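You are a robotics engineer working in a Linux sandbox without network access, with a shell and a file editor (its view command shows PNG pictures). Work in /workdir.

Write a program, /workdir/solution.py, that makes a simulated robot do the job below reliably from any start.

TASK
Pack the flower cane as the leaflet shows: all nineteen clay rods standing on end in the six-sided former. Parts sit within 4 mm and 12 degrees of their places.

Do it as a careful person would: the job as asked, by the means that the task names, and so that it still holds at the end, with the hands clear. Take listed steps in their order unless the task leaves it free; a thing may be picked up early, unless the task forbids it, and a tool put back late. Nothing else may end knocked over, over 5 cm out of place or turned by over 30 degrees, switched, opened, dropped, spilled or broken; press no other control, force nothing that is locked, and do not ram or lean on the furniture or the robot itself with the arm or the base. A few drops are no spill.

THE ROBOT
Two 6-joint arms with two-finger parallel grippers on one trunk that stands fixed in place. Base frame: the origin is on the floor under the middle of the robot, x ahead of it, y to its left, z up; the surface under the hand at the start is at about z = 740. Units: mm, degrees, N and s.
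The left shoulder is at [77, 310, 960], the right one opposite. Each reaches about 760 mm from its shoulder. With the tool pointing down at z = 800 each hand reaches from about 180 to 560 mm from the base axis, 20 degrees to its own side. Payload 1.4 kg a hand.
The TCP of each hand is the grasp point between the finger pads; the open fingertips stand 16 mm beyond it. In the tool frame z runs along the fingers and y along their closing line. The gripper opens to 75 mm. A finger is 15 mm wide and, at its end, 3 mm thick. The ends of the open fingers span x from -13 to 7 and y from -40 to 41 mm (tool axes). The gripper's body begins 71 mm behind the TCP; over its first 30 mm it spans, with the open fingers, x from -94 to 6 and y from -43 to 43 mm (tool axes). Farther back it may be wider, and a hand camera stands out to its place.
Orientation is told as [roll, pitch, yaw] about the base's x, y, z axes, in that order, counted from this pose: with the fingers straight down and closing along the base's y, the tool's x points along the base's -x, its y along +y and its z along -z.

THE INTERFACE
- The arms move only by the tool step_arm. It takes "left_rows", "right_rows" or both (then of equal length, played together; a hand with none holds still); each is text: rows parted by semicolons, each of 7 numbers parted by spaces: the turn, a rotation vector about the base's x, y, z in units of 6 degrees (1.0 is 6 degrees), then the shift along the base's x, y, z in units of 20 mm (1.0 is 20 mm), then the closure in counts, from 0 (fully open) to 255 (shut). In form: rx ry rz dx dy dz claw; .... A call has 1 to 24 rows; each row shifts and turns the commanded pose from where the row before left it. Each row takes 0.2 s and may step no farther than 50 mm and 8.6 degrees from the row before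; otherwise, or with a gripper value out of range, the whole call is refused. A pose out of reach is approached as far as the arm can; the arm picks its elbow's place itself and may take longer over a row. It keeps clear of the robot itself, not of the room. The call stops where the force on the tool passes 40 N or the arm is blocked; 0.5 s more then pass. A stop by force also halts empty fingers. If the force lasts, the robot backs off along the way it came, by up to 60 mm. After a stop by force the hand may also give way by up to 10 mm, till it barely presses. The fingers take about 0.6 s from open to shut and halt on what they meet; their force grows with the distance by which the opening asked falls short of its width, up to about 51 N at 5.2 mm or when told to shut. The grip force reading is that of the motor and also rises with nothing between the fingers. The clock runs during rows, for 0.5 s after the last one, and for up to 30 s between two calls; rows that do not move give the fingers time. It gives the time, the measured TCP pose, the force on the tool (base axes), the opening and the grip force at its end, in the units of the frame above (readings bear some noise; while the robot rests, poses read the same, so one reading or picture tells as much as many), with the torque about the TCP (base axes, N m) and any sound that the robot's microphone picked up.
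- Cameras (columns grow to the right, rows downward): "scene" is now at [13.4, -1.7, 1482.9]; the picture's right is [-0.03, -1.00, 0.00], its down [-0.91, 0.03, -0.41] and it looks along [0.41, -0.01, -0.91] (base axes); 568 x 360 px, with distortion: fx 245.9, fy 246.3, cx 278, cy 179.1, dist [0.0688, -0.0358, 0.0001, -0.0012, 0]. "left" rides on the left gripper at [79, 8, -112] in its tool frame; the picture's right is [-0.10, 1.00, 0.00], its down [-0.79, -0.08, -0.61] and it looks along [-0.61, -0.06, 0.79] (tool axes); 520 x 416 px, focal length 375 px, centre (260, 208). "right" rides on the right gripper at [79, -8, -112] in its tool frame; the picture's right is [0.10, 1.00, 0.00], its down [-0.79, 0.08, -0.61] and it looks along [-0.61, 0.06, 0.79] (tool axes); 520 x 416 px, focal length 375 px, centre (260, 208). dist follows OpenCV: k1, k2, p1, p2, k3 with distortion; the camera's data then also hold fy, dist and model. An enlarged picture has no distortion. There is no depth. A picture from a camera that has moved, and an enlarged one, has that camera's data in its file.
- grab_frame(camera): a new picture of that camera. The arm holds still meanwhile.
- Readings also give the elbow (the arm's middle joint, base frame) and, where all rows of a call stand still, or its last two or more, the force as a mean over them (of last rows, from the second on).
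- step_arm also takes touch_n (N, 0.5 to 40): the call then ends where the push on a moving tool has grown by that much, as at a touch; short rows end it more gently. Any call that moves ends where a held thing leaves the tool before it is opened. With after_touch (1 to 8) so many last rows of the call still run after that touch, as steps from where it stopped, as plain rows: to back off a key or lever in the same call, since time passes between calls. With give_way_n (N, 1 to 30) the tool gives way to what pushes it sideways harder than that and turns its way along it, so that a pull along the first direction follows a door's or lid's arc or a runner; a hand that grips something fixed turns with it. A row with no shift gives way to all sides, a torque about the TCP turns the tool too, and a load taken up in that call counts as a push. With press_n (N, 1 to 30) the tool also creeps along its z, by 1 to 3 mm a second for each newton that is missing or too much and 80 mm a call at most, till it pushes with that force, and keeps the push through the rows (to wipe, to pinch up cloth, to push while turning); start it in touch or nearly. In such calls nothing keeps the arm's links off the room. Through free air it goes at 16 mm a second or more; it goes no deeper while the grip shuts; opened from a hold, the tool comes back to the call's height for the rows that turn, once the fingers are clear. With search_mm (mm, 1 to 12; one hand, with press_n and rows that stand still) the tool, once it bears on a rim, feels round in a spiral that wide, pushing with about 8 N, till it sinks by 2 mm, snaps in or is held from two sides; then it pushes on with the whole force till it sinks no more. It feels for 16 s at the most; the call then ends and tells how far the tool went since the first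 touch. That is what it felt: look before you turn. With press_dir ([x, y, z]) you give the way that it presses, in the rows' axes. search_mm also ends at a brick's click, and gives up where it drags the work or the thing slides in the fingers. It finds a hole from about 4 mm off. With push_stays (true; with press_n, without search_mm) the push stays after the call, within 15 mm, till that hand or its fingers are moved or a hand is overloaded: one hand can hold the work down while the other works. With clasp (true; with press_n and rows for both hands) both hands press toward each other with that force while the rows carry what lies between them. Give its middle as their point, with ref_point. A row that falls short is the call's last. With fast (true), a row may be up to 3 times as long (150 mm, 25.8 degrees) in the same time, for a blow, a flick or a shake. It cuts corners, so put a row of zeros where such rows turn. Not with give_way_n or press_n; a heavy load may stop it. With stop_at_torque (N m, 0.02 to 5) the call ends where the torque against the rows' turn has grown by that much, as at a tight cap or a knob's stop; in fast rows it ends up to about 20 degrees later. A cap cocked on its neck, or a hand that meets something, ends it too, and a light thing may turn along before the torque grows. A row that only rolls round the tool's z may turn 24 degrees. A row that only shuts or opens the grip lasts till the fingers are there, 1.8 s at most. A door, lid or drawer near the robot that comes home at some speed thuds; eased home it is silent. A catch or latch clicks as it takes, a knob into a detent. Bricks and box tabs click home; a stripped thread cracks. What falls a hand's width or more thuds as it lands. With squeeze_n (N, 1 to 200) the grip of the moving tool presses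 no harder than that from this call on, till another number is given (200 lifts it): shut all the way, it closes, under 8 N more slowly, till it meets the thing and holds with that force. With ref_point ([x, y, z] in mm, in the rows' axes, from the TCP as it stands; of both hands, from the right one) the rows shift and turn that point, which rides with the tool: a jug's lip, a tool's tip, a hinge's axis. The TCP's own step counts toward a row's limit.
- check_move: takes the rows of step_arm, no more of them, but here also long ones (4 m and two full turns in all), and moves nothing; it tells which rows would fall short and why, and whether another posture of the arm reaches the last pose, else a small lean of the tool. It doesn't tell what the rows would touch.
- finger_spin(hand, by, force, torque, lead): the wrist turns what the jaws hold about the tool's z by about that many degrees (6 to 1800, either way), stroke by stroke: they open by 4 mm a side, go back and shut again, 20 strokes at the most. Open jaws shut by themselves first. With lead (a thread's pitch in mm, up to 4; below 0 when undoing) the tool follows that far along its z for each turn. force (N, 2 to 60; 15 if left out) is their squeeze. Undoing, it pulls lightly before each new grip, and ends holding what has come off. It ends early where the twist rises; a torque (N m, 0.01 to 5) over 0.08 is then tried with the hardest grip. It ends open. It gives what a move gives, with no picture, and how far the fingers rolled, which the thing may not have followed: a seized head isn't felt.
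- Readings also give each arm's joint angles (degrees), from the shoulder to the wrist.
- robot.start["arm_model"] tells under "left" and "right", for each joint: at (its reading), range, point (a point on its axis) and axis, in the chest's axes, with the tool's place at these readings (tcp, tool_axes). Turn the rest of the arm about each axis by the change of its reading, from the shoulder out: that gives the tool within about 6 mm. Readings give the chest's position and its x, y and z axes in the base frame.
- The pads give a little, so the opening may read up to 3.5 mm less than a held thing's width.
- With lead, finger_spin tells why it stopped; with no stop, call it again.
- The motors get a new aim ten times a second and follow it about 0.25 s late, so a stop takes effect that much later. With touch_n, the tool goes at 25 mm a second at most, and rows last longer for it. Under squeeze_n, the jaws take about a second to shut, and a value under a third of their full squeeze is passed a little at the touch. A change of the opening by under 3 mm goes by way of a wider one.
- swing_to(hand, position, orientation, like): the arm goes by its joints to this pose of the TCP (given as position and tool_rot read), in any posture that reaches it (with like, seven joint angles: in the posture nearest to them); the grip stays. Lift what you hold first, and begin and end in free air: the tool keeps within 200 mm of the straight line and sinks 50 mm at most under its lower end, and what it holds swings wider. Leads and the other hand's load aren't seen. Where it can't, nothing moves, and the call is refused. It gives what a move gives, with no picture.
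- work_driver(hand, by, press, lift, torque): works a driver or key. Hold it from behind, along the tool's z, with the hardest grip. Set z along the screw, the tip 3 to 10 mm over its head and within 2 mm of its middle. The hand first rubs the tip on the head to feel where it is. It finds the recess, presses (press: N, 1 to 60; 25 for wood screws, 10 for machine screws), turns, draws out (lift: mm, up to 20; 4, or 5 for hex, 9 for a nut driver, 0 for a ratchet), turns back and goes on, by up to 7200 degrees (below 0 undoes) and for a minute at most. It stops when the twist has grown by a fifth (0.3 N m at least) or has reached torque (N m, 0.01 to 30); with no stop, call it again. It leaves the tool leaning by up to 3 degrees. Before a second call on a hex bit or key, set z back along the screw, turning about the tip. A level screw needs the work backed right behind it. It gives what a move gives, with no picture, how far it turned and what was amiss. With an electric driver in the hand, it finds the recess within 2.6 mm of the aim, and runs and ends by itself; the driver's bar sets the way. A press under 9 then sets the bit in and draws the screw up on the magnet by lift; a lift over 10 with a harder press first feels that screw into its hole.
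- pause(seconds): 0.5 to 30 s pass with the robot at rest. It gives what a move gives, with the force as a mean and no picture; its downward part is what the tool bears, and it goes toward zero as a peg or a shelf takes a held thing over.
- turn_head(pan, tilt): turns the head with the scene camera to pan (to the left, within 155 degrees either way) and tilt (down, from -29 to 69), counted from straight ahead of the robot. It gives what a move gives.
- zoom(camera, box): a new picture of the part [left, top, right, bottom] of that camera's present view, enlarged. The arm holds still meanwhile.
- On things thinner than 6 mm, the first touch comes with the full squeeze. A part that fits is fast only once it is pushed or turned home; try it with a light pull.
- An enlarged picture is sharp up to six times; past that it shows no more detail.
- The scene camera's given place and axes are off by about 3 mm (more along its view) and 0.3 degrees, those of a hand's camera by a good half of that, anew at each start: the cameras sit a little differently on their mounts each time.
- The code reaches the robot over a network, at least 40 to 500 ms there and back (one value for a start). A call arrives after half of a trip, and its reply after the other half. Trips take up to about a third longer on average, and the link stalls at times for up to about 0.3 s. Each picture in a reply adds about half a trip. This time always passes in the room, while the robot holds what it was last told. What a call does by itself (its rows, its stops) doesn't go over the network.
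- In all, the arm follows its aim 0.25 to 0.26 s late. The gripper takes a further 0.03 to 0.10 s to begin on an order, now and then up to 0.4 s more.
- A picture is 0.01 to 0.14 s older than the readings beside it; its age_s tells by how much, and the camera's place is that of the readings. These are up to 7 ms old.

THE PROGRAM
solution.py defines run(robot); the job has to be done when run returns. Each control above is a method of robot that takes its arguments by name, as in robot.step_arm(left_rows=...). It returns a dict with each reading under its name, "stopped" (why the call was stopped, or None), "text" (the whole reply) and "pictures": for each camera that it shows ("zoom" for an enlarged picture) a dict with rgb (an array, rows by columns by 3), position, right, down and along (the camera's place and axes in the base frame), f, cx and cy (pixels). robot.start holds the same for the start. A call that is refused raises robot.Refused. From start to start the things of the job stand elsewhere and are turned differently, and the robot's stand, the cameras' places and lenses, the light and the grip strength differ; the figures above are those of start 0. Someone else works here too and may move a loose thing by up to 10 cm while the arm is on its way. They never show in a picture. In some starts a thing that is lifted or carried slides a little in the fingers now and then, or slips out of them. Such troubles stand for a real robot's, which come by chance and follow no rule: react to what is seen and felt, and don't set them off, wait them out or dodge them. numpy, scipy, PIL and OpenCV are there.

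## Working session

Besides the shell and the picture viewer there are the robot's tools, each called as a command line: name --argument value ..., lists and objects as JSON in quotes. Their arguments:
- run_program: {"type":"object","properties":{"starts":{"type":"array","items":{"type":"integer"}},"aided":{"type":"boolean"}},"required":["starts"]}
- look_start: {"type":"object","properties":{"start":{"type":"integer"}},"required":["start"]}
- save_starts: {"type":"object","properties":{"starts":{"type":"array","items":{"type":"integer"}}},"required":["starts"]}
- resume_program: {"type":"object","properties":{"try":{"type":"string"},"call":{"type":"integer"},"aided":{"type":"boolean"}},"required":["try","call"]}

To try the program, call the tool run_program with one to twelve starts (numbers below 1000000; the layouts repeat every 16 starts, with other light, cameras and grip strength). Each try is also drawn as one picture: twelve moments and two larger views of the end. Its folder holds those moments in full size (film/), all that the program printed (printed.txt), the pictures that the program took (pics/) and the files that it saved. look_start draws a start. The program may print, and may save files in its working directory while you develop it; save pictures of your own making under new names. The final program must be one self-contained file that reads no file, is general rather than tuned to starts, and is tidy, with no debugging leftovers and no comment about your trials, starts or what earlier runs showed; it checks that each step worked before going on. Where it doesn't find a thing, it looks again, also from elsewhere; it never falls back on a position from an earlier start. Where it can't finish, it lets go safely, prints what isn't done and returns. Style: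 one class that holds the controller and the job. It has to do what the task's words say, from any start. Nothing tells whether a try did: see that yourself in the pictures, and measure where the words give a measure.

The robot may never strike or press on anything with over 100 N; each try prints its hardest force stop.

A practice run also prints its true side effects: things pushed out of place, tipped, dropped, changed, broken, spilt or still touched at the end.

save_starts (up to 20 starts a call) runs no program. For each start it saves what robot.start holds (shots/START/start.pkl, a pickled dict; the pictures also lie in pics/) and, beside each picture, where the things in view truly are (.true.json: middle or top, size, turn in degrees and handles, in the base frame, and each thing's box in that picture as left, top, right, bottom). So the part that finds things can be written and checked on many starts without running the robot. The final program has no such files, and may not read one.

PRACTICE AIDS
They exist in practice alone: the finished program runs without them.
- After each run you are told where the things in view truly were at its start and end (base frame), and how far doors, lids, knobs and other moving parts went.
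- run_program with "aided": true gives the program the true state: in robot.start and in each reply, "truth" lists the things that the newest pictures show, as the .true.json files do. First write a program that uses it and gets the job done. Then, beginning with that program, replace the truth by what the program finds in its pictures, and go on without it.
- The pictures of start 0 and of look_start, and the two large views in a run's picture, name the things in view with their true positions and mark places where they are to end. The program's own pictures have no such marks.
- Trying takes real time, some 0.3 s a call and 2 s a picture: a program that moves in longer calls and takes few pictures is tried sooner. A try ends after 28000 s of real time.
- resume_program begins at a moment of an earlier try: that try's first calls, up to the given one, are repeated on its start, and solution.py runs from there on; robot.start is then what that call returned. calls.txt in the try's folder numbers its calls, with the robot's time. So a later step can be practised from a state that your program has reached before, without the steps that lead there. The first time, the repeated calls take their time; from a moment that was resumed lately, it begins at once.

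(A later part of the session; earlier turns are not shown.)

```bash
cd /workdir && sed -n 1,480p src/d_job.py
```

```text
# ---------------------------------------------------------------- the job

SQUEEZE = 6.
EMPTY_GAP = 5.
JAW_PLAY, TIGHT_PLAY = 15., 9.
STAGING_COST = 4.5
SETBACKS, MENDS = 30, 4
LEAST_BEND, WIDE_TURN = 5., 18.

# For each kind: how far beyond its place a rod is pushed outward, and by how much it may fall short of that
# or be off to the side when it is let go.
SEATING = {"filler": (.6, 1.1, .65), "leaf": (1., 1.6, .9), "petal": (2., 2., 1.1), "centre": (0., 1.5, 1.5)}

# A packed rod is mended if it is farther inward, outward, aside or up than this, or more tilted or turned.
# Until the cane is whole, the rods have to leave room for those that follow.
FAULTS = {"filler": (1.5, 4, 5, 3, 7, 5), "leaf": (1.5, 4, 3.3, 3, 7, 6), "petal": (1, 4, 3, 3, 7, 7)}
LAST_FAULTS = (3.5, 3.5, 3.5, 3, 9, 11)

# How far outward of its place the fingers centre to pinch a rod, and their gap then: a petal is pinched
# together with the filler behind it.
PINCHES = {"filler": (.6, 14.4), "leaf": (1., 26.9), "petal": (8.7, 33.7)}


def raised(T, by):
    return shift(z=by) @ T


def make_aim(hand, frame, *bounds):
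    """A pose for the hand, with bounds along and about the axes of a frame that rides with it."""
    return Record(hand=hand, frame=frame, bounds=np.array(bounds, float))


def make_rod(kind, T):
    """A rod at this pose. It is sure once a hand's camera has measured it there."""
    return Record(kind=kind, pose=right_way_up(T), sure=False)


class CanePacker:
    """Controls both arms and packs the cane. A step that goes wrong raises RuntimeError."""

    def __init__(self, robot):
        self.robot = robot
        self.arms = [self.make_arm("left", 1), self.make_arm("right", -1)]
        self.former = None
        self.cards, self.clutter, self.spots, self.loose, self.misses = [], [], [], [], []
        self.setbacks = 0
        self.slots = [Record(kind=kind, place=place, rod=None, mends=0) for kind, place in slot_poses()]

    def make_arm(self, side, sign):
        start = self.robot.start
        arm = Record(side=side, sign=sign, shoulder=np.array([60., 300 * sign, 960]), claw=0, held=None, failures=[],
                     errors=USUAL_ERRORS.copy(), spread=np.diag(ERROR_SPREAD ** 2), lag=USUAL_LAG.copy(),
                     wound=np.zeros(6), gains=np.ones(3), parked=False, calibrated=False)
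        self.read(arm, start)
        arm.command = arm.reading.copy()
        tips = forward(arm, arm.reading)[0] @ shift(*TCP_TO_TIPS)
        arm.camera = invert(tips) @ make_view(start["pictures"][side], arm.gains).pose
        return arm

    # ------------------------------------------------------------ moving

    @staticmethod
    def read(arm, reply):
        """Takes the joint angles from a reply, sharpened with its reading of the TCP."""
        j, s = reply[arm.side + "_joint angles"], -arm.sign
        joints = np.array([s * j[0], j[1], j[3] - 90, j[4] - 90, s * (90 - j[5]), -s * j[6]])
        rotation = Rotation.from_euler("xyz", reply[arm.side + "_tool_rot"], degrees=True).as_matrix()
        told, reckoned = pose(rotation @ FINGERS_DOWN, reply[arm.side + "_position"]), forward(arm, joints)[0]
        weights = np.array([.5, .5, .5, 1, 1, 1])
        J = difference(forward(arm, joints + .01 * np.eye(6))[0], reckoned).T / .01 * weights[:, None]
        arm.reading = joints + np.linalg.solve(J.T @ J + np.eye(6), J.T @ (weights * difference(told, reckoned)))
        arm.gap = reply[arm.side + "_finger_gap"]

    def follow(self, arm, reply, commands):
        """Notes where the arm has got to. A link that wasn't driven stays, while its motor moves in the gear's play."""
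        before, lead = arm.reading, commands - link_angles(arm)
        low, high = .8 * arm.lag[::-1] * loading(arm, before)
        self.read(arm, reply)
        arm.command = commands[-1]
        arm.wound = np.where(((lead > low) & (lead < high)).all(0),
                             np.clip(arm.wound + (arm.reading - before) / USUAL_ERRORS[WINDUP], -1, 1),
                             np.tanh((arm.command - arm.reading) / GEAR_PLAY))
        self.forget(arm, difference(forward(arm, arm.reading)[0], forward(arm, before)[0]))
        self.time = reply["time"]  #D

    def resync(self, arm):
        """Sets the commanded pose outright to where the arm rests, since rows only add to it and their sum drifts."""
        command = link_angles(arm) + arm.lag.mean(0)
        T = forward(arm, command)[0]
        angles = Rotation.from_matrix(T[:3, :3] @ FINGERS_DOWN).as_euler("xyz", degrees=True)
        try:
            reply = self.robot.swing_to(hand=arm.side, position=T[:3, 3].tolist(), orientation=angles.tolist())
            self.follow(arm, reply, command[None])
        except self.robot.Refused as refusal:
            print(f"The {arm.side} arm keeps its command: {refusal}")

    def send(self, arm, commands, **options):
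        """Plays joint commands as rows of step_arm."""
        path = [arm.command]
        for command in commands:
            step = difference(forward(arm, command)[0], forward(arm, path[-1])[0])
            count = 1 + int(max(np.linalg.norm(step[:3]) / 44, np.linalg.norm(step[3:]) / 7.8))
            path += list(np.linspace(path[-1], command, count + 1)[1:])
        for first in range(0, len(path) - 1, 24):
            batch = np.array(path[first:first + 25])
            tools = forward(arm, batch)[0]
            steps = difference(tools[1:], tools[:-1])
            rows = ";".join(" ".join(f"{v:.5f}" for v in (*step[3:] / 6, *step[:3] / 20)) + f" {arm.claw}"
                            for step in steps)
            reply = self.robot.step_arm(**{arm.side + "_rows": rows}, **options)
            self.follow(arm, reply, batch[1:])
            arm.parked = False
            if reply["stopped"] or np.abs(arm.command - arm.reading).max() > 6:
                self.log("STOP", reply["stopped"], arm.command - arm.reading, reply[arm.side + "_force"], reply["text"][-300:])  #D
                arm.command = arm.reading.copy()
                self.resync(arm)
                raise RuntimeError(f"the {arm.side} arm stopped: {reply['stopped'] or 'it fell short'}")

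    @staticmethod
    def forget(arm, step):
        """What was learnt about one posture fades as the hand leaves it."""
        keep = np.ones(len(arm.errors))
        keep[NEARBY] = math.exp(-.01 - np.linalg.norm(step[:3]) / 300 - np.linalg.norm(step[3:]) / 50)
        arm.errors = arm.errors * keep
        arm.spread = arm.spread * np.outer(keep, keep) + np.diag((1 - keep ** 2) * ERROR_SPREAD ** 2)

    @staticmethod
    def route(arm, waypoints, stride):
        """Link angles, one set a row, from where the arm is through the waypoints."""
        path = [link_angles(arm)]
        for goal in waypoints:
            tools = forward(arm, np.linspace(path[-1], goal, 9))[0]
            steps = difference(tools[1:], tools[:-1])
            size = max(np.linalg.norm(steps[:, :3], axis=1).max() / stride,
                       np.linalg.norm(steps[:, 3:], axis=1).max() / 6.5)
            path += list(np.linspace(path[-1], goal, math.ceil(8 * size) + 2)[1:])

    def move(self, arm, waypoints, stride=34., free=True):
        """Goes through link angles. Each joint is commanded ahead of its goal by its lag, which is learnt
        anew where the arm is free of contact. At the end the lead is eased, so that nothing creeps on."""
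        path = self.route(arm, waypoints, stride)
        path = np.vstack([path[:-1], path[-2] + np.outer((.45, .8, 1), path[-1] - path[-2])])
        load = loading(arm, path[-1])
        lag = arm.lag * load
        way, run, leads = np.zeros(6), np.zeros(6), []
        for step in np.diff(path, axis=0):
            run = np.where(step * run < -1e-6, step, run + step)
            way = np.where(np.abs(step) > 1e-3, np.sign(step), way)
            leads.append(np.select([way > 0, way < 0], lag, lag.mean(0)))
        last = path[-1] + leads[-1]
        eased = last - np.r_[0, np.full(5, .6)] * (leads[-1] - lag.mean(0))
        commands = np.vstack([path[0] + .85 * leads[0], path[1:] + leads, last, last, last, eased])
        self.send(arm, np.clip(commands, JOINT_LIMITS[0] + .3, JOINT_LIMITS[1] - .3))
        self.moves.append((arm.side, run, way, lag, last - link_angles(arm), path[-1] - link_angles(arm), free, path[-1], stride))  #D
        if free:
            arm.lag += .15 * (path[-1] - link_angles(arm)) / load * [run > LEAST_STEP, run < -LEAST_STEP]
            arm.lag = USUAL_LAG * np.clip(arm.lag / USUAL_LAG, .1, 2.4)

    @staticmethod
    def check_reach(arm, goals):
        if inverse(arm, tool_pose(arm, goals))[1].min() < LEAST_BEND:
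            raise RuntimeError(f"the {arm.side} arm can't reach there")

    def reach(self, arm, *goals, **options):
        """Moves the hand through these poses."""
        self.check_reach(arm, np.array(goals))
        self.move(arm, links_for(arm, np.array(goals)), **options)

    def lift(self, arm, by):
        """Raises the hand: straight up, or by the shoulder alone where the arm is too stretched for that."""
        goal = raised(hand_pose(arm), by)
        straight = inverse(arm, tool_pose(arm, goal))[1] >= LEAST_BEND
        self.move(arm, [links_for(arm, goal) if straight else link_angles(arm) - [0, by / 9, 0, 0, 0, 0]], stride=10)

    @staticmethod
    def miss(arm, aim):
        """How far the hand is from an aim, as shares of its bounds."""
        here = hand_pose(arm) @ invert(aim.hand) @ aim.frame
        return both(aim.frame[:3, :3]).T @ difference(aim.frame, here) / aim.bounds

    def glide(self, arm, aim, free=True):
        """A short, exact move by the joints that work in the arm's plane, by the others, or by all. Joints stick
        on short steps, so the hand first rocks a little about the aim's frame to give them a run-up. A wide turn
        is made higher up."""
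        self.check_reach(arm, aim.hand)
        if np.linalg.norm(difference(aim.hand, hand_pose(arm))[3:]) > WIDE_TURN:
            self.log("  wide turn", difference(aim.hand, hand_pose(arm)))  #D
            self.cross(arm, raised(aim.hand, 15))
        links, exact = link_angles(arm), links_for(arm, aim.hand)
        frames = hand_pose(arm, exact + np.vstack([np.zeros(6), .01 * np.eye(6)])) @ invert(aim.hand) @ aim.frame
        rates, scale = difference(frames[1:], frames[0]).T / .01, both(aim.frame[:3, :3]).T / aim.bounds[:, None]
        error = scale @ (difference(aim.frame, frames[0]) + rates @ (exact - links))
        plane, choices = both(spin(2, links[0])), []
        for group in (IN_PLANE, 1 - IN_PLANE, np.ones(6)):
            step = np.linalg.lstsq(scale @ rates * group, error, rcond=None)[0]
            scatter = scale @ plane * np.array([.75, .55, .9, .15, .15, .15]) * group[[1, 0, 1, 0, 1, 0]]
            choices.append((((error - scale @ rates @ step) ** 2).sum() + (scatter ** 2).sum(), group, step))
        _, group, step = min(choices, key=lambda c: c[0])
        rocks = np.array(list(itertools.product((0, -1.4, 1.4), (0, -.5, .5, -1, 1), (0, -1.2, 1.2))))
        backs = np.linalg.solve(rates, plane[:, 3:] @ rocks.T).T * group
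        short = np.maximum(1.4 - np.abs(step - backs) / LEAST_STEP, 0) * group
        back = backs[(short @ [1, 1, 1.5, 1, 1, .3] + .15 * np.linalg.norm(rocks, axis=1)).argmin()]
        self.move(arm, [links + back] * 2 * int(back.any()) + [links + step], stride=6, free=free)
        self.log("    glide", step, back, "miss", self.miss(arm, aim) * aim.bounds)  #D

    def settle(self, arm, aim, tries, free=True):
        """Corrects the hand's pose until it is within the aim's bounds."""
        for _ in range(tries):
            if np.abs(self.miss(arm, aim)).max() > 1:
                self.glide(arm, aim, free)

    def jaws(self, arm, gap):
        """Opens the fingers to this gap, or shuts them gently at 0, with the arm at ease."""
        self.send(arm, [link_angles(arm) + (arm.lag * loading(arm, arm.reading)).mean(0)])
        arm.claw = int(np.clip(round(255 * (1 - gap / 75)), 0, 255))
        self.send(arm, np.tile(arm.command, (3, 1)), squeeze_n=SQUEEZE)

    def obstacles(self, without=None):
        """Points on everything that stands on the table."""
        rods = [carry(rod.pose, RODS[rod.kind].skin) for rod in self.rods() if rod is not without]
        former = np.zeros((0, 3)) if self.former is None else carry(self.former, FORMER.skin)
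        return np.vstack([*self.clutter, *rods, former])

    def travel(self, arm, goal, gap=None):
        """Takes the hand, with what it holds, to a pose by the lowest way that is clear."""
        for other in self.arms:
            if other is not arm:
                self.park(other)
        self.cross(arm, goal, gap)

    def cross(self, arm, goal, gap=None):
        if gap is not None:
            arm.claw = int(np.clip(round(255 * (1 - gap / 75)), 0, 255))
        solids, points = hand_solids(arm, max(arm.gap, gap or 0)), self.obstacles()
        if arm.held:
            solids.append((carry(arm.held.pose, RODS[arm.held.kind].corners), 0))
        ends, end, found = np.array([hand_pose(arm), goal]), links_for(arm, goal), []
        inward = unit((arm.shoulder - ends[:, :3, 3]) * [1, 1, 0])
        at_ends = clearance(solids, ends, points, TILE_Z)
        for rise, pull in ((0, 0), (20, 0), (40, 10), (70, 30), (40, 70), (110, 70), (90, 140), (160, 160)):
            vias = pose(None, rise * UP + pull * inward) @ ends
            usable = np.isfinite(strain(arm, vias)) & (rise > 0)
            waypoints = [*links_for(arm, vias)[usable], end]
            poses = hand_pose(arm, self.route(arm, waypoints, 20))
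            need = np.minimum(at_ends[:, None] - 2 + .3 * apart(ends[:, None], poses), 16).min(0)
            found.append(((clearance(solids, poses, points, TILE_Z) - need).min(), waypoints))
            if found[-1][0] >= 0:
                break
        self.log("  travel", len(found), round(max(f[0] for f in found), 1), at_ends)  #D
        self.move(arm, max(found, key=lambda f: f[0])[1])

    def park(self, arm):
        if not arm.parked:
            self.cross(arm, level_pose(40 * arm.sign, 0, (170, 520 * arm.sign, 985)))
            arm.parked = True

    def withdraw(self):
        for arm in self.arms:
            self.park(arm)

    # ------------------------------------------------------------ seeing

    def rods(self):
        return self.loose + [slot.rod for slot in self.packed()]

    def packed(self):
        return [slot for slot in self.slots if slot.rod]

    def stock(self, kind):
        return [rod for rod in self.loose if rod.kind == kind]

    def in_former(self, rod):
        return apart(rod.pose, self.former) < WALL_OUTER + 10

    def empty_slot(self, kind):
        return next(slot for slot in self.slots if slot.kind == kind and not slot.rod)

    def missing(self, kind):
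        """How many rods of a kind are known neither in the former nor on the table."""
        return sum(slot.kind == kind and not slot.rod for slot in self.slots) - len(self.stock(kind))

    def look(self, arm, around=None):
        """A picture from the hand, enlarged round these points of the base frame if any are given."""
        camera = hand_pose(arm) @ arm.camera
        if around is None:
            picture = self.robot.grab_frame(camera=arm.side)["pictures"][arm.side]
        else:
            wide = make_view(self.robot.start["pictures"][arm.side], arm.gains)
            spots = np.clip(pixels(wide, carry(invert(camera), around)), 0, wide.size)
            half = wide.size * np.clip((np.ptp(spots, axis=0) / wide.size).max(), .28, .95) / 2
            middle = np.clip((spots.min(0) + spots.max(0)) / 2, half, wide.size - half)
            frame = np.r_[middle - half, middle + half].astype(int).tolist()
            picture = self.robot.zoom(camera=arm.side, box=frame)["pictures"]["zoom"]
        view = make_view(picture, arm.gains)
        view.pose = camera
        for corners in finger_corners(arm.gap) + BODY[:1]:
            block(view, carry(invert(arm.camera), corners))
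        return view

    @staticmethod
    def learn(arm, view, seen, truth, information):
        """Updates the arm's errors from a thing that was seen at one pose and truly is at another."""
        relative, before = invert(hand_pose(arm)) @ seen, arm.errors
        noise = np.linalg.inv(information) + np.linalg.inv(firmness(.12, .06))
        for _ in range(3):
            seen = hand_pose(arm) @ relative
            J = sensitivity(arm, seen)
            K = arm.spread @ J.T @ np.linalg.inv(J @ arm.spread @ J.T + noise)
            arm.errors = before + K @ (difference(truth, seen) + J @ (arm.errors - before))
        arm.spread = arm.spread - K @ J @ arm.spread
        view.pose = hand_pose(arm) @ arm.camera
        return hand_pose(arm) @ relative

    def survey(self):
        """Finds the former, the leaflets and the loose rods with the head's camera, turned a little otherwise
        after each setback."""
        self.withdraw()
        pan, tilt = ((0, 57), (6, 55), (-6, 59), (-5, 54), (5, 60))[self.setbacks % 5]
        self.robot.turn_head(pan=pan, tilt=tilt)
        picture = self.robot.grab_frame(camera="scene")["pictures"]["scene"]
        gains = colour_gains(make_view(picture, np.ones(3)))
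        whole, parts = make_view(picture, gains), []
        for x, y in itertools.product((570, 320), (0, 390, -390)):
            half = whole.size / 6
            middle = np.clip(shows(whole, (x, y, TILE_Z + HALF)), half, whole.size - half)
            frame = np.r_[middle - half, middle + half].astype(int).tolist()
            parts.append(make_view(self.robot.zoom(camera="scene", box=frame)["pictures"]["zoom"], gains))
        if self.former is None:
            contrast, T = spot_former(whole)
            view = min(parts, key=lambda part: np.abs(shows(part, T[:3, 3]) / part.size - .5).max())
            fit = track(view, FORMER, T, firmness([8, 8, .05], [.05, .05, 5]), (6, 4, 3, 2))
            if contrast < .35 or fit.support < .3:
                raise RuntimeError("the former isn't in view")
            self.former = pose(spin(2, heading(fit.pose)), (*fit.pose[:2, 3], FLOOR_Z))
        self.cards = max(spot_leaflets(whole), self.cards, key=len)
        self.clutter = [card_points(card) for card in self.cards] + spot_barrels(whole, self.former)
        self.spots = level_spots(whole, self.former)
        self.loose = [rod for rod in self.loose
                      if self.in_former(rod) and all(rod is not miss for miss in self.misses)]
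        cane = carry(self.former, prism(regular(56, 6), 10, 2 * HALF))
        for kind in KINDS:
            found = [(fit - .25 * sum(miss.kind == kind and apart(miss.pose, T) < 15 for miss in self.misses), T)
                     for view in parts if self.missing(kind) > 0
                     for fit, T in spot_rods(view, kind, paint(self.decoys(view), shows(view, cane)))]
            for fit, T in sorted(found, key=lambda f: -f[0]):
                if fit > .3 and self.missing(kind) > 0 and all(apart(T, rod.pose) > 14 for rod in self.stock(kind)):
                    self.loose.append(make_rod(kind, T))
        self.log("survey", self.former[:2, 3], heading(self.former), len(self.loose), len(self.spots), [(r.kind, r.pose[:3, 3]) for r in self.loose if not stands(r.pose)])  #D

    def decoys(self, view):
        """Where things show in a picture that have the colours of clay but aren't: the leaflets and the extruder."""
        mask = np.zeros_like(view.covered)
        for thing in self.clutter:
            points = carry(invert(view.pose), thing)
            if (points[:, 2] > 60).any():
                paint(mask, pixels(view, points[points[:, 2] > 60]))
        return mask

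    def face(self, arm, target, yaw):
        """Turns the hand's camera on a point, from the side that the yaw gives. Tells whether there was room."""
        bearing = math.degrees(math.atan2(*(target - arm.shoulder)[1::-1]))
        tilts, ranges = (a.ravel() for a in np.meshgrid(np.arange(-10, 46, 5), np.arange(240, 540, 15)))
        poses = level_pose(bearing + yaw, tilts, target)
        poses[:, :3, 3] -= poses[:, :3, :3] @ arm.camera[:3, 3] + (poses[:, :3, :3] @ [-.4, 0, .92]) * ranges[:, None]
        cost = strain(arm, poses) + ranges / 40 + ((tilts - 15) / 20) ** 2
        cost[clearance(hand_solids(arm, 75), poses, self.obstacles(), TILE_Z) < 25] = np.inf
        if np.isfinite(cost.min()):
            self.travel(arm, poses[cost.argmin()], 75)
        return np.isfinite(cost.min())

    def calibrate(self, arm):
        """Learns where the fingertips are in the hand's picture, and the arm's errors from views of the former."""
        self.travel(arm, level_pose(-25 * arm.sign, 0, (290, 170 * arm.sign, 880)), 75)
        arm.gains = arm.gains * colour_gains(self.look(arm))
        for step in range(4):
            view = self.look(arm)
            view.blockers, fingers, hand = [], fingers_shape(arm.gap), hand_pose(arm)
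            fit = track(view, fingers, hand, firmness(4, .15), (9, 6, 4, 3, 2, 2))
            self.log("fingers", fit.support, (invert(hand) @ fit.pose)[:3, 3])  #D
            self.draw(view, fingers, fit.pose)  #D
            if fit.support > .7 - .03 * self.setbacks:
                arm.camera = invert(pose(hand[:3, :3], fit.pose[:3, 3])) @ view.pose
                break
            self.cross(arm, level_pose(-25 * arm.sign, 0, (250 + 40 * step, 40 * step * arm.sign, 880)))
        else:
            raise RuntimeError(f"the {arm.side} fingertips can't be made out")
        seen = 0
        for yaw in (0, 55, -55, 25, -25):
            if seen < 3 and self.face(arm, self.former[:3, 3], yaw):
                seen += self.sight_former(arm, self.look(arm))
        if not seen:
            raise RuntimeError(f"the {arm.side} hand doesn't find the former")
        arm.calibrated = True
        self.log("calibrated", arm.side, arm.errors)  #D

    def sight_former(self, arm, view):
        """Fixes the hand's pose from the former and the rods in it. Tells whether they were made out."""
        packed = [slot.rod for slot in self.packed() if slot.rod.sure]
        thing = joined([(FORMER, np.eye(4))] + [(RODS[rod.kind], invert(self.former) @ rod.pose) for rod in packed])
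        others = [planes @ invert(rod.pose) for rod in self.rods() for planes in RODS[rod.kind].solids
                  if apart(rod.pose, self.former) < 170 and all(rod is not other for other in packed)]
        spread = doubt(arm, self.former)
        prior = np.linalg.inv(6 * spread + np.linalg.inv(firmness(1, .3)))
        scale = view.focal[0] / np.linalg.norm(view.pose[:3, 3] - self.former[:3, 3])
        reach = 3 * scale * math.sqrt(np.trace(spread[:3, :3]))
        fits = []
        for attempt in range(3):
            if attempt == 0 and reach > 8:
                continue
            start = lock_on(view, thing, self.former, round(min(reach + 10, 60) * attempt)) if attempt else self.former
            fits.append(track(view, thing, start, prior, (7, 5, 3, 2, 2), others, self.former))
            if fits[-1].support > .6:
                break
        fit = max(fits, key=lambda f: f.support)
        self.log("  former", len(fits), round(reach), round(fit.support, 2), fit.count, difference(fit.pose, self.former))  #D
        self.draw(view, thing, fit.pose, others)  #D
        if fit.support < .4 or fit.count < 35:
            return False
        self.learn(arm, view, fit.pose, self.former, fit.information + prior)
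        return True

    def solids_near(self, T, without=None):
        solids = [planes @ invert(self.former) for planes in FORMER.solids] if apart(T, self.former) < 130 else []
        return solids + [planes @ invert(rod.pose) for rod in self.rods()
                         if rod is not without and apart(rod.pose, T) < 90 for planes in RODS[rod.kind].solids]

    def sight_rod(self, arm, rod):
        """Measures a loose rod with the hand's camera."""
        view, T, others = self.look(arm), rod.pose, self.solids_near(rod.pose, rod)
        reach = min(7 + 2.5 * math.sqrt(np.trace(doubt(arm, T)[:2, :2])), 26)
        guesses = [T] if rod.sure else rest_poses(rod.kind, *T[:2, 3], heights(rod.kind, T)[0], not stands(T))
        fits = fit_resting(view, rod.kind, guesses, reach, others)[:1]
        self.log("  fits", rod.kind, [(round(float(f.support), 2), round(heading(f.pose)) if stands(f.pose) else "ly") for f in fits])  #D
        if not fits or fits[0].support < .65:
            fit = fit_askew(view, self.unknown_clay(view, rod.kind, rod), rod.kind, [T[:3, 3]], reach, others)
            self.log("  askew", round(fit.support, 2), fit.count, round(tilt_of(fit.pose)), fit.pose[:3, 3])  #D
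            if fit.support > max([.5] + [level.support + .15 for level in fits]) and apart(fit.pose, T) < reach + 10:
                fits = [fit]
        if not fits or not convincing(fits[0]):
            self.misses.append(rod)
            raise RuntimeError(f"the {rod.kind} rod isn't where it was")
        self.draw(view, RODS[rod.kind], fits[0].pose, others)  #D
        rod.pose = right_way_up(pale_inward(view, rod.kind, fits[0].pose, T))
        self.log("  rod", round(reach), difference(rod.pose, T))  #D
        if not rod.sure:
            rod.pose = self.learn(arm, view, rod.pose, pose(rod.pose[:3, :3], T[:3, 3]), firmness([3, 3, 3], 50))
        rod.sure = True

    def unknown_clay(self, view, kind, without=None):
        """The clay of one kind in a picture, less that of the known rods and of the decoys."""
        known = self.decoys(view)
        for rod in self.stock(kind) + [slot.rod for slot in self.packed() if slot.kind == kind and slot.rod.sure]:
            corners = carry(invert(view.pose) @ rod.pose, RODS[kind].corners * (1.05 if rod.sure else 1.35))
            if rod is not without and corners[:, 2].min() > 40:
                paint(known, pixels(view, corners))
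        evidence = clay_patch(view, kind)
        return np.where(known, np.minimum(evidence, 0), evidence)

    def sight_held(self, arm, firm):
        """Measures how the rod sits in the fingers. Tells whether it was made out."""
        rod, hand = arm.held, hand_pose(arm)
        body, T = RODS[rod.kind], hand @ rod.pose
        view, others = self.look(arm, carry(T, 1.35 * body.corners)), self.solids_near(T)
        axes = both(hand[:3, :3])
        prior = axes @ firmness([4, 1, 4], [1.5, 8, 2.5 if firm else 6]) @ axes.T
        fits = [] if firm else [track(view, body, T, prior, (12, 8, 5, 3, 2), others)]
        for swings, twists in (((0,), (0,)),
                               (range(-40, 41, 8), range(-30, 31, 15)),
                               (range(-40, 41, 16), range(0, 360, 15))):
            if any(fit.support > .7 for fit in fits):
                break
            guesses = [hand @ pose(spin(1, a)) @ rod.pose @ pose(spin(2, b)) for a in swings for b in twists]
            for _, _, guess in match_outlines(view, clay_patch(view, rod.kind), rod.kind, guesses, 9)[:4]:
                fits.append(track(view, body, guess, prior, (12, 8, 5, 3, 2), others, pose(guess[:3, :3], T[:3, 3])))
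        fit = max(fits, key=lambda f: f.support)
        self.log("  held", len(fits), round(fit.support, 2), fit.count, difference(invert(hand) @ fit.pose, rod.pose), "gap", arm.gap)  #D
        self.draw(view, body, fit.pose, others)  #D
```

```bash
cd /workdir && sed -n 480,830p src/d_job.py
```

```text
        self.draw(view, body, fit.pose, others)  #D
        if fit.support > .45:
            rod.pose = invert(hand) @ pale_inward(view, rod.kind, fit.pose, T)
            if rod.kind == "petal" and np.abs(hand @ rod.pose - fit.pose).max() > .1: self.log("MEND twist of held petal")  #D
        return fit.support > .45

    def check_held(self, arm, view):
        """Measures the held rod anew if a picture doesn't show it where it sat."""
        rod = arm.held
        if arm.gap < EMPTY_GAP:
            raise RuntimeError(f"the {rod.kind} rod has slipped out")
        T = hand_pose(arm) @ rod.pose
        fit = track(view, RODS[rod.kind], T, firmness(1.5, 2), (5, 3, 2), self.solids_near(T))
        seen, expected = (shows(view, carry(P, RODS[rod.kind].corners)) for P in (fit.pose, T))
        step = np.linalg.norm(seen - expected, axis=1).max()
        self.log("  still held", round(fit.support, 2), fit.count, round(step, 1), difference(fit.pose, T))  #D
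        if fit.support < .45 or step > 2.5:
            self.sight_held(arm, False)

    def sight_all(self, arm):
        """Fixes the poses of the hand over the former, and of the rod if it holds one."""
        view = self.look(arm)
        if arm.held:
            self.check_held(arm, view)
            block(view, carry(invert(arm.camera) @ arm.held.pose, RODS[arm.held.kind].corners))
        if not self.sight_former(arm, view):
            raise RuntimeError("the former can't be made out")

    def inspect(self, arm, slots):
        """Measures the rods in these slots from where the hand is. Gives the slots whose rods weren't made out."""
        view = self.look(arm, carry(self.former, prism(regular(50, 6), 15, 2 * HALF)))
        if not self.sight_former(arm, view):
            return slots
        unseen = []
        for slot in sorted(slots, key=lambda slot: slot.rod.sure):
            rod, place = slot.rod, self.former @ slot.place
            fit = fit_packed(view, slot.kind, rod.pose, place, self.solids_near(rod.pose, rod))
            was = rod.pose  #D
            if not rod.sure: self.draw(view, RODS[slot.kind], fit.pose, self.solids_near(rod.pose, rod))  #D
            if convincing(fit):
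                T = fit.pose if tilt_of(fit.pose) > 7 else pose(spin(2, heading(fit.pose)), fit.pose[:3, 3])
                rod.pose = T if heights(slot.kind, T)[0] > FLOOR_Z + 3 else grounded(view, slot.kind, T, FLOOR_Z)
            else:
                unseen.append(slot)
            if not rod.sure or np.abs(difference(rod.pose, was)[:2]).max() > .8 or (fit.visible >= 40 and fit.support < .5): self.log("  placed" if not rod.sure else "   other", slot.kind, round(heading(slot.place)), round(fit.support, 2), fit.count, difference(invert(place) @ rod.pose, np.eye(4)), "dz %.1f" % (fit.pose[2, 3] - rod.pose[2, 3]))  #D
            rod.sure = convincing(fit) or (rod.sure and fit.visible < 40)
        return unseen

    def viewpoints(self):
        """Arms and yaws from which the former can be looked at, the arm that is out first."""
        arms = sorted(self.arms, key=lambda arm: (arm.parked, -arm.sign * self.former[1, 3]))
        yaws = np.roll((0, 60, -60, 30, -30), -self.setbacks)
        return [(arm, yaw) for arm in arms for yaw in yaws[:2]]

    def review(self, slots):
        """Looks at the rods in these slots from several sides, until each has been made out."""
        for arm, yaw in self.viewpoints():
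            if slots and self.face(arm, self.former[:3, 3] + 20 * UP, yaw):
                slots = self.inspect(arm, slots)
        for slot in slots:
            slot.rod.sure = False

    def lost(self, kind):
        return self.missing(kind) + sum(slot.kind == kind and not slot.rod.sure for slot in self.packed())

    def search(self, kinds, views):
        """Looks with the hands' cameras, from each (arm, target, yaw) in turn, until no rod of these kinds is lost."""
        for arm, target, yaw in views:
            if any(self.lost(kind) > 0 for kind in kinds) and self.face(arm, target, yaw):
                view = self.look(arm)
                if np.linalg.norm(target[:2] - self.former[:2, 3]) < 60:
                    self.sight_former(arm, view)
                for kind in kinds:
                    for pixel in blobs_of(self.unknown_clay(view, kind), 150)[:4]:
                        if self.lost(kind) > 0:
                            self.sight_stray(arm, kind, [on_level(view, pixel, z) for z in (TILE_Z + 12, FLOOR_Z + 40)])

    def search_former(self, kinds):
        self.search(sorted(kinds, key=KINDS.index), [(arm, self.former[:3, 3], yaw) for arm, yaw in self.viewpoints()])

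    def search_table(self, kind):
        """Sweeps the table for a rod that the head's camera hasn't found. A vain sweep weighs as several setbacks."""
        self.search([kind], [(self.arms[y < 0], np.array([x, y, TILE_Z]), 30 * (self.setbacks % 3 - 1))
                             for y in range(540, -541, -180) for x in (300, 450, 600)])
        self.misses = []
        self.setbacks += 7 * (not self.stock(kind))

    def sight_stray(self, arm, kind, places):
        """Looks closely at clay that no known rod accounts for. A rod that stands near a slot counts as in it."""
        view = self.look(arm, places[0] + box(-50 * np.ones(3), 50 * np.ones(3)))
        slots = [slot for slot in self.slots if slot.kind == kind and not (slot.rod and slot.rod.sure)]
        others = [planes @ invert(self.former) for planes in FORMER.solids]
        others += [planes @ invert(rod.pose) for rod in self.rods() if rod.sure for planes in RODS[rod.kind].solids]
        fit = fit_askew(view, self.unknown_clay(view, kind), kind, places, 16, others)
        self.log("  stray", kind, round(fit.support, 2), fit.count, round(tilt_of(fit.pose)), fit.pose[:3, 3])  #D
        self.draw(view, RODS[kind], fit.pose, others)  #D
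        rod = make_rod(kind, pale_inward(view, kind, fit.pose, fit.pose))
        silhouette = paint(np.zeros_like(view.covered), shows(view, carry(rod.pose, RODS[kind].corners)))
        in_sight = (silhouette & view.covered).sum() < .4 * silhouette.sum()
        resting_on_something = TABLE_Z - 9 < heights(kind, rod.pose)[0] < FLOOR_Z + 6 + 2 * HALF * self.in_former(rod)
        self.log("  overlap", overlap(kind, rod.pose, others), in_sight)  #D
        if not (convincing(fit) and in_sight and resting_on_something and overlap(kind, rod.pose, others) < 3.5):
            return
        for other in self.stock(kind) + [slot.rod for slot in self.packed() if slot.rod.sure]:
            if np.linalg.norm(other.pose[:3, 3] - rod.pose[:3, 3]) < (13 if other.sure else 20):
                if not other.sure and fit.support > .75:
                    other.pose = rod.pose
                return
        for slot in slots:
            step = difference(rod.pose, self.former @ slot.place)
            if np.linalg.norm(step[:3]) < 11 and tilt_of(rod.pose) < 35 and (kind == "centre" or abs(step[5]) < 30):
                slot.rod, rod.sure = rod, True
                return
        self.loose.append(rod)
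        if self.missing(kind) < 0:
            min((slot for slot in slots if slot.rod), key=lambda slot: apart(slot.rod.pose, rod.pose)).rod = None

    # ------------------------------------------------------------ planning

    def open_slots(self):
        """The slots that may be filled next. Petals go round the ring, so that only the last is tight."""
        empty = [slot for slot in self.slots if not slot.rod]
        empty = [slot for slot in empty if slot.kind == empty[0].kind]
        placed = [slot.place for slot in self.slots if slot.rod and slot.kind == "petal"]
        if empty and empty[0].kind == "petal" and placed:
            return [slot for slot in empty if any(apart(slot.place, other) < 25 for other in placed)]
        return empty

    def room_for(self, arm, poses, gap, without, ground):
        """The room that the hand has at these poses."""
        points = self.obstacles(without)
        near = points[np.linalg.norm(points[:, None, :2] - poses[:, :2, 3], axis=2).min(1) < 260]
        return clearance(hand_solids(arm, gap), poses, near, ground)

    @staticmethod
    def wariness(arm, poses):
        """Poses like those at which a step went wrong cost more."""
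        return sum(3 * ((apart(poses, failed) < 25) & (np.linalg.norm(difference(poses, failed)[:, 3:], axis=1) < 25))
                   for failed in arm.failures)

    def grip_costs(self, arm, poses, widths, play, without, ground, costs):
        """Adds the cost of tight room to the costs of hand poses."""
        costs = costs + self.wariness(arm, poses)
        for width in np.unique(widths.round()):
            k = np.flatnonzero(np.isfinite(costs) & (widths.round() == width))
            if len(k):
                room = np.minimum(self.room_for(arm, poses[k], width, without, ground),
                                  self.room_for(arm, poses[k], width + play, without, ground))
                costs[k] += np.where(room > 1, (np.maximum(5 - room, 0) / 3) ** 2, np.inf)
        return costs

    def pick_costs(self, arm, rod, grips, play):
        poses = rod.pose @ grips.poses
        costs = np.maximum(strain(arm, poses), strain(arm, raised(poses, 45))) + grips.costs + .5 * lean_cost(poses)
        return self.grip_costs(arm, poses, grips.widths, play, rod, heights(rod.kind, rod.pose)[0], costs)

    def slot_costs(self, arm, slot, grips):
        """For each grip: the cost of filling the slot with it, the rod's pose there, and how far it falls. Only
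        among fillers do the fingers have room to go down. Later rods slide the last way between their neighbours,
        which should keep them from tipping along the pads."""
        turns = np.arange(0, 360, 15) if slot.kind == "centre" else np.zeros(1)
        places = self.former @ slot.place @ pose(spin(2, turns))
        poses = places[:, None] @ grips.poses
        costs = np.maximum(strain(arm, raised(poses, 5)), strain(arm, raised(poses, 50))) + lean_cost(poses)
        best, each = costs.argmin(0), np.arange(len(grips.poses))
        poses, costs, drops = poses[best, each], costs[best, each] + grips.costs, np.ones(len(best))
        if slot.kind != "filler" or any(other.kind == "leaf" for other in self.packed()):
            drops = grip_depths(grips) + 1.8
            others = [(s.kind, s.place) for s in self.slots if s.rod]
            along = 3 * unit(np.cross(grips.poses[:, :3, 1], UP))[:, :2]
            costs += 9 * (np.maximum(*(room_around(slot.kind, slot.place, others, a) for a in (along, -along))) > -.3)
        poses[:, 2, 3] += drops + 2
        return self.grip_costs(arm, poses, grips.widths, TIGHT_PLAY, None, FLOOR_Z, costs), places[best], drops

    def stages(self, rod, slot):
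        """Frames on the table at which a rod can be put down on the way to its slot, and the ways it can rest in
        them, each with the cost of what is then left to do and the leans at which it may be let go. A lying rod
        may be laid where it is easier to stand up. A filler needs its wings up for that, and from its broad side
        it gets there in two rolls."""
        others = [other.pose for other in self.loose if other is not rod]
        spots = [s for s in self.spots if all(np.linalg.norm(s[:2] - T[:2, 3]) > 45 for T in others)]
        frames = np.array([pose(spin(2, yaw), s) for s in spots for yaw in range(0, 360, 30)]).reshape(-1, 4, 4)
        upright = shift(z=HALF)
        grips = grips_on(make_rod(rod.kind, upright))
        left = 30 + np.abs(frames[:, 1, 3] - self.former[1, 3]) / 20
        for arm in self.arms:
            costs = self.slot_costs(arm, slot, grips)[0]
            k = np.argsort(costs)[:40]
            poses = frames[:, None] @ upright @ grips.poses[k]
            left = np.minimum(left, (strain(arm, poses) + .5 * lean_cost(poses) + costs[k]).min(1))
        leans = (0,) if stands(rod.pose) else (0, -4, 4, -8, 8)
        rests = [(upright, left, leans), (upright @ END_OVER_END, left, leans)]
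        if stands(rod.pose) or not spots:
            return frames, rests
        side = min(RODS[rod.kind].rests, key=lambda a: rod.pose[2, :3] @ spin(2, a)[:, 0])
        more = self.leaning_costs(rod, frames, 0) + left.min() + 2 * STAGING_COST
        if rod.kind != "filler":
            return frames, rests + [(resting(rod.kind, side), more, (0,))]
        rests.append((resting("filler", 180), more, (0, -12, 12)))
        if side == 0:
            rests += [(resting("filler", slant), np.full(len(frames), more.min() + STAGING_COST), (-55, -45, 45, 55))
                      for slant in RODS["filler"].rests[2:]]
            rolling = self.leaning_costs(rod, frames, 90) + more.min() + 4 * STAGING_COST
            rests.append((resting("filler", 0), rolling, (0,)))
        return frames, rests

    def leaning_costs(self, rod, frames, yaw):
        """What it costs to take the rod in each frame with a hand that leans far toward this yaw or away from it."""
        best = np.full(len(frames), np.inf)
        for arm, turn in itertools.product(self.arms, (yaw, yaw + 180)):
            poses = frames @ level_pose(turn, 42, (0, 0, 6))
            costs = strain(arm, poses)
            costs[np.argsort(costs)[120:]] = np.inf
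            best = np.minimum(best, self.grip_costs(arm, poses, np.full(len(poses), 30), JAW_PLAY, rod, TABLE_Z, costs))
        return best

    def best_staging(self, arm, rod, grips, costs, frames, rests):
        """The cheapest way to put a rod down: its cost, the grip's index, and the rod's poses when it is let go
        and at rest."""
        options = [(np.inf, None, None, None)]
        low_parts = np.vstack([corners for corners, extra in hand_solids(arm, 30) if extra == 5])
        toll = (STAGING_COST + apart(frames, rod.pose) / 400
                + sum(4 * (apart(frames, other.pose) < 65) for other in self.loose if other is not rod))
        ways = [(rest, left, lean, 1.8 * (lean / max(1, *leans)) ** 2) for rest, left, leans in rests for lean in leans]
        for rest, left, lean, risk in ways:
            hands = rest @ grips.poses @ pose(spin(1, lean))
            hands[:, 2, 3] -= carry(hands @ invert(grips.poses), RODS[rod.kind].corners)[..., 2].min(1)
            usable = ((carry(hands, low_parts)[..., 2].min(1) > 13)
                      & (hands[:, 2, 2] < -.5) & (np.abs(hands[:, 2, 1]) < .3))
            k = np.argsort(np.where(usable, costs, np.inf))[:80]
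            k = k[usable[k] & np.isfinite(costs[k])]
            if len(k) and len(frames):
                poses = frames[:, None] @ hands[k]
                total = strain(arm, poses) + .3 * lean_cost(poses) + costs[k] + (left + toll)[:, None] + risk
                i, j = np.unravel_index(np.argsort(total, axis=None)[:150], total.shape)
                total = self.grip_costs(arm, poses[i, j], grips.widths[k[j]], JAW_PLAY, rod, TABLE_Z, total[i, j])
                i, j = i[total.argmin()], j[total.argmin()]
                options.append((total.min(), k[j], poses[i, j] @ invert(grips.poses[k[j]]), frames[i] @ rest))
        return min(options, key=lambda option: option[0])

    def plan(self, slot, rods, hand=None, play=JAW_PLAY):
        """The cheapest way to bring one of the rods nearer to the slot, or None. Grips near the given hand pose
        come first. Only where they have no room do the fingers open less."""
        plans, picks = [], []
        upright = grips_on(make_rod(slot.kind, np.eye(4)))
        for arm in self.arms:
            there = self.slot_costs(arm, slot, upright)[0]
            for rod in rods:
                grips = grips_on(rod)
                costs = self.pick_costs(arm, rod, grips, play) + .5 * arm.parked
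                if hand is not None:
                    turns = np.linalg.norm(difference(rod.pose @ grips.poses, hand)[:, 3:], axis=1)
                    costs += np.minimum(turns / 12, 2.5) + 2 * arm.parked
                picks.append((arm, rod, grips, costs))
                if stands(rod.pose):
                    plans.append(((costs + there).min(), arm, rod, grips, (costs + there).argmin(), True))
        if min((p[0] for p in plans), default=np.inf) > STAGING_COST + 1.5:
            for arm, rod, grips, costs in sorted(picks, key=lambda p: p[3].min())[:3]:
                cost, k, _, _ = self.best_staging(arm, rod, grips, costs, *self.stages(rod, slot))
                plans.append((cost, arm, rod, grips, k, False))
        if not any(np.isfinite(p[0]) for p in plans):
            return self.plan(slot, rods, hand, TIGHT_PLAY) if play > TIGHT_PLAY else None
        cost, arm, rod, grips, k, direct = min(plans, key=lambda p: p[0])
        self.log("plan", slot.kind, round(heading(slot.place)), arm.side, rod.pose[:3, 3], "cost %.1f width %.1f play %d" % (cost, grips.widths[k], play), direct, "tilt %.0f" % np.degrees(np.arcsin(-(rod.pose @ grips.poses[k])[2, 0])))  #D
        width = grips.widths[k]
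        return Record(arm=arm, rod=rod, grip=grips.poses[k], width=width, gap=width + play, direct=direct)

    def plan_removal(self, slot):
        """The plan for the rod in this slot, as if it were a loose one."""
        self.unpack(slot)
        plan = self.plan(slot, self.loose[-1:])
        slot.rod = self.loose.pop()
        return plan

    def next_slot(self):
        """The hardest of the open slots, since each rod that is placed leaves less room; but first one for a rod
        that has fallen into the former out of its turn."""
        slots = self.open_slots()
        for rod in self.loose:
            if self.in_former(rod) and rod.kind != slots[0].kind:
                return self.empty_slot(rod.kind)
        grips = grips_on(make_rod(slots[0].kind, np.eye(4)))
        return max(slots, key=lambda slot: min(self.slot_costs(arm, slot, grips)[0].min() for arm in self.arms))

    def way_in(self, slot, place):
        """Where the rod goes down with the most room, how much room that is, and where it is then pushed to."""
        back = invert(self.former)
        others = [(s.kind, back @ s.rod.pose) for s in self.slots if s.rod and apart(s.rod.pose, place) < 60]
        offsets = np.stack(np.meshgrid(np.arange(-7, 3.1, .2), np.arange(-5, 5.1, .2)), -1).reshape(-1, 2)
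        room = room_around(slot.kind, back @ place, others, offsets)
        k = (np.minimum(room, 2.4) - .12 * np.linalg.norm(offsets, axis=1)).argmax()
        seat = offsets[k] if slot.kind == "centre" else (SEATING[slot.kind][0], offsets[k, 1] * (room[k] < 1.2))
        return place @ shift(*offsets[k]), room[k], place @ shift(*seat)

    def offset(self, slot):
        """A packed rod's shift outward, aside and up from its place, its tilt, and its turn."""
        T = invert(self.former @ slot.place) @ slot.rod.pose
        return *T[:3, 3], tilt_of(T), heading(T) * (slot.kind != "centre")

    def fault(self, slot, lenient=False):
        """How badly a packed rod sits, as a share of what is put up with."""
        outward, *rest = self.offset(slot)
        limits = LAST_FAULTS if lenient or self.slots[-1].rod else FAULTS[slot.kind]
        return (np.r_[-outward, outward, np.abs(rest)] / limits).max()

    def best_touch(self, poses, costs, tests):
        """The cheapest of these hand poses in the former, with its cost and the arm. Each test is a gap, a rise
        and a rod to leave out, at which the hand needs room."""
        options = []
        for arm in self.arms:
            total = (costs + np.maximum(strain(arm, poses), strain(arm, raised(poses, 32))) + .5 * lean_cost(poses)
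                     + self.wariness(arm, poses) + arm.parked)
            k = np.argsort(total)[:250]
            room = np.min([self.room_for(arm, raised(poses[k], rise), gap, rod, FLOOR_Z)
                           for gap, rise, rod in tests], 0)
            total = total[k] + np.where(room > -1.5, np.maximum(2 - room, 0) ** 2, np.inf)
            options.append((total.min(), arm, poses[k[total.argmin()]]))
        return min(options, key=lambda option: option[0])

    def plan_pinch(self, slot):
        """The cost, the arm, the hand's pose and the opening for closing the fingers across a packed rod."""
        middle, width = PINCHES[slot.kind]
        frame = self.former @ slot.place @ shift(middle)
        inmost = carry(invert(frame) @ slot.rod.pose, RODS[slot.kind].corners)[:, 0].min()
        gap = min(max(-2 * inmost, width) + 6, 75)
        grips = grips_on(make_rod("leaf", np.eye(4))).poses
        grips = grips[np.abs(grips[:, 0, 1]) > .99]
        moves = list(itertools.product((0, -2.5, 2.5), (1, 3, 4.5)))
        poses = np.vstack([frame @ shift(0, aside, rise) @ grips for aside, rise in moves])
        costs = np.repeat([.1 * abs(aside) + .3 * rise for aside, rise in moves], len(grips))
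        return *self.best_touch(poses, costs, [(gap, 0, None), (width + 3, 0, slot.rod)]), gap

    def plan_tamp(self, slot):
        """The same for pressing a packed rod down with the shut fingertips."""
        poses = raised(self.former @ slot.place, 6) @ grips_on(make_rod("centre", np.eye(4))).poses
        return *self.best_touch(poses, np.zeros(len(poses)), [(0, 6, slot.rod)]), 0

    # ------------------------------------------------------------ handling

    def take(self, slot, plan):
        """Looks at the planned rod from above and picks it up; across a lying one, the fingertips go down till
        they touch. Gives the plan that was followed, or None if the rod turns out to leave the fingers no room."""
        rod = plan.rod
        for _ in range(5):
            arm, goal = plan.arm, rod.pose @ plan.grip
            above = max(heights(rod.kind, rod.pose)[1], TILE_Z + 2 * HALF - 12) - carry(goal, FINGER[0])[:, 2].min()
            self.travel(arm, raised(goal, above + 10 + 2 * math.sqrt(doubt(arm, goal)[2, 2])), plan.gap)
            self.sight_rod(arm, rod)
            plan = self.plan(slot, [rod], hand_pose(arm))
            if not plan:
                return None
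```

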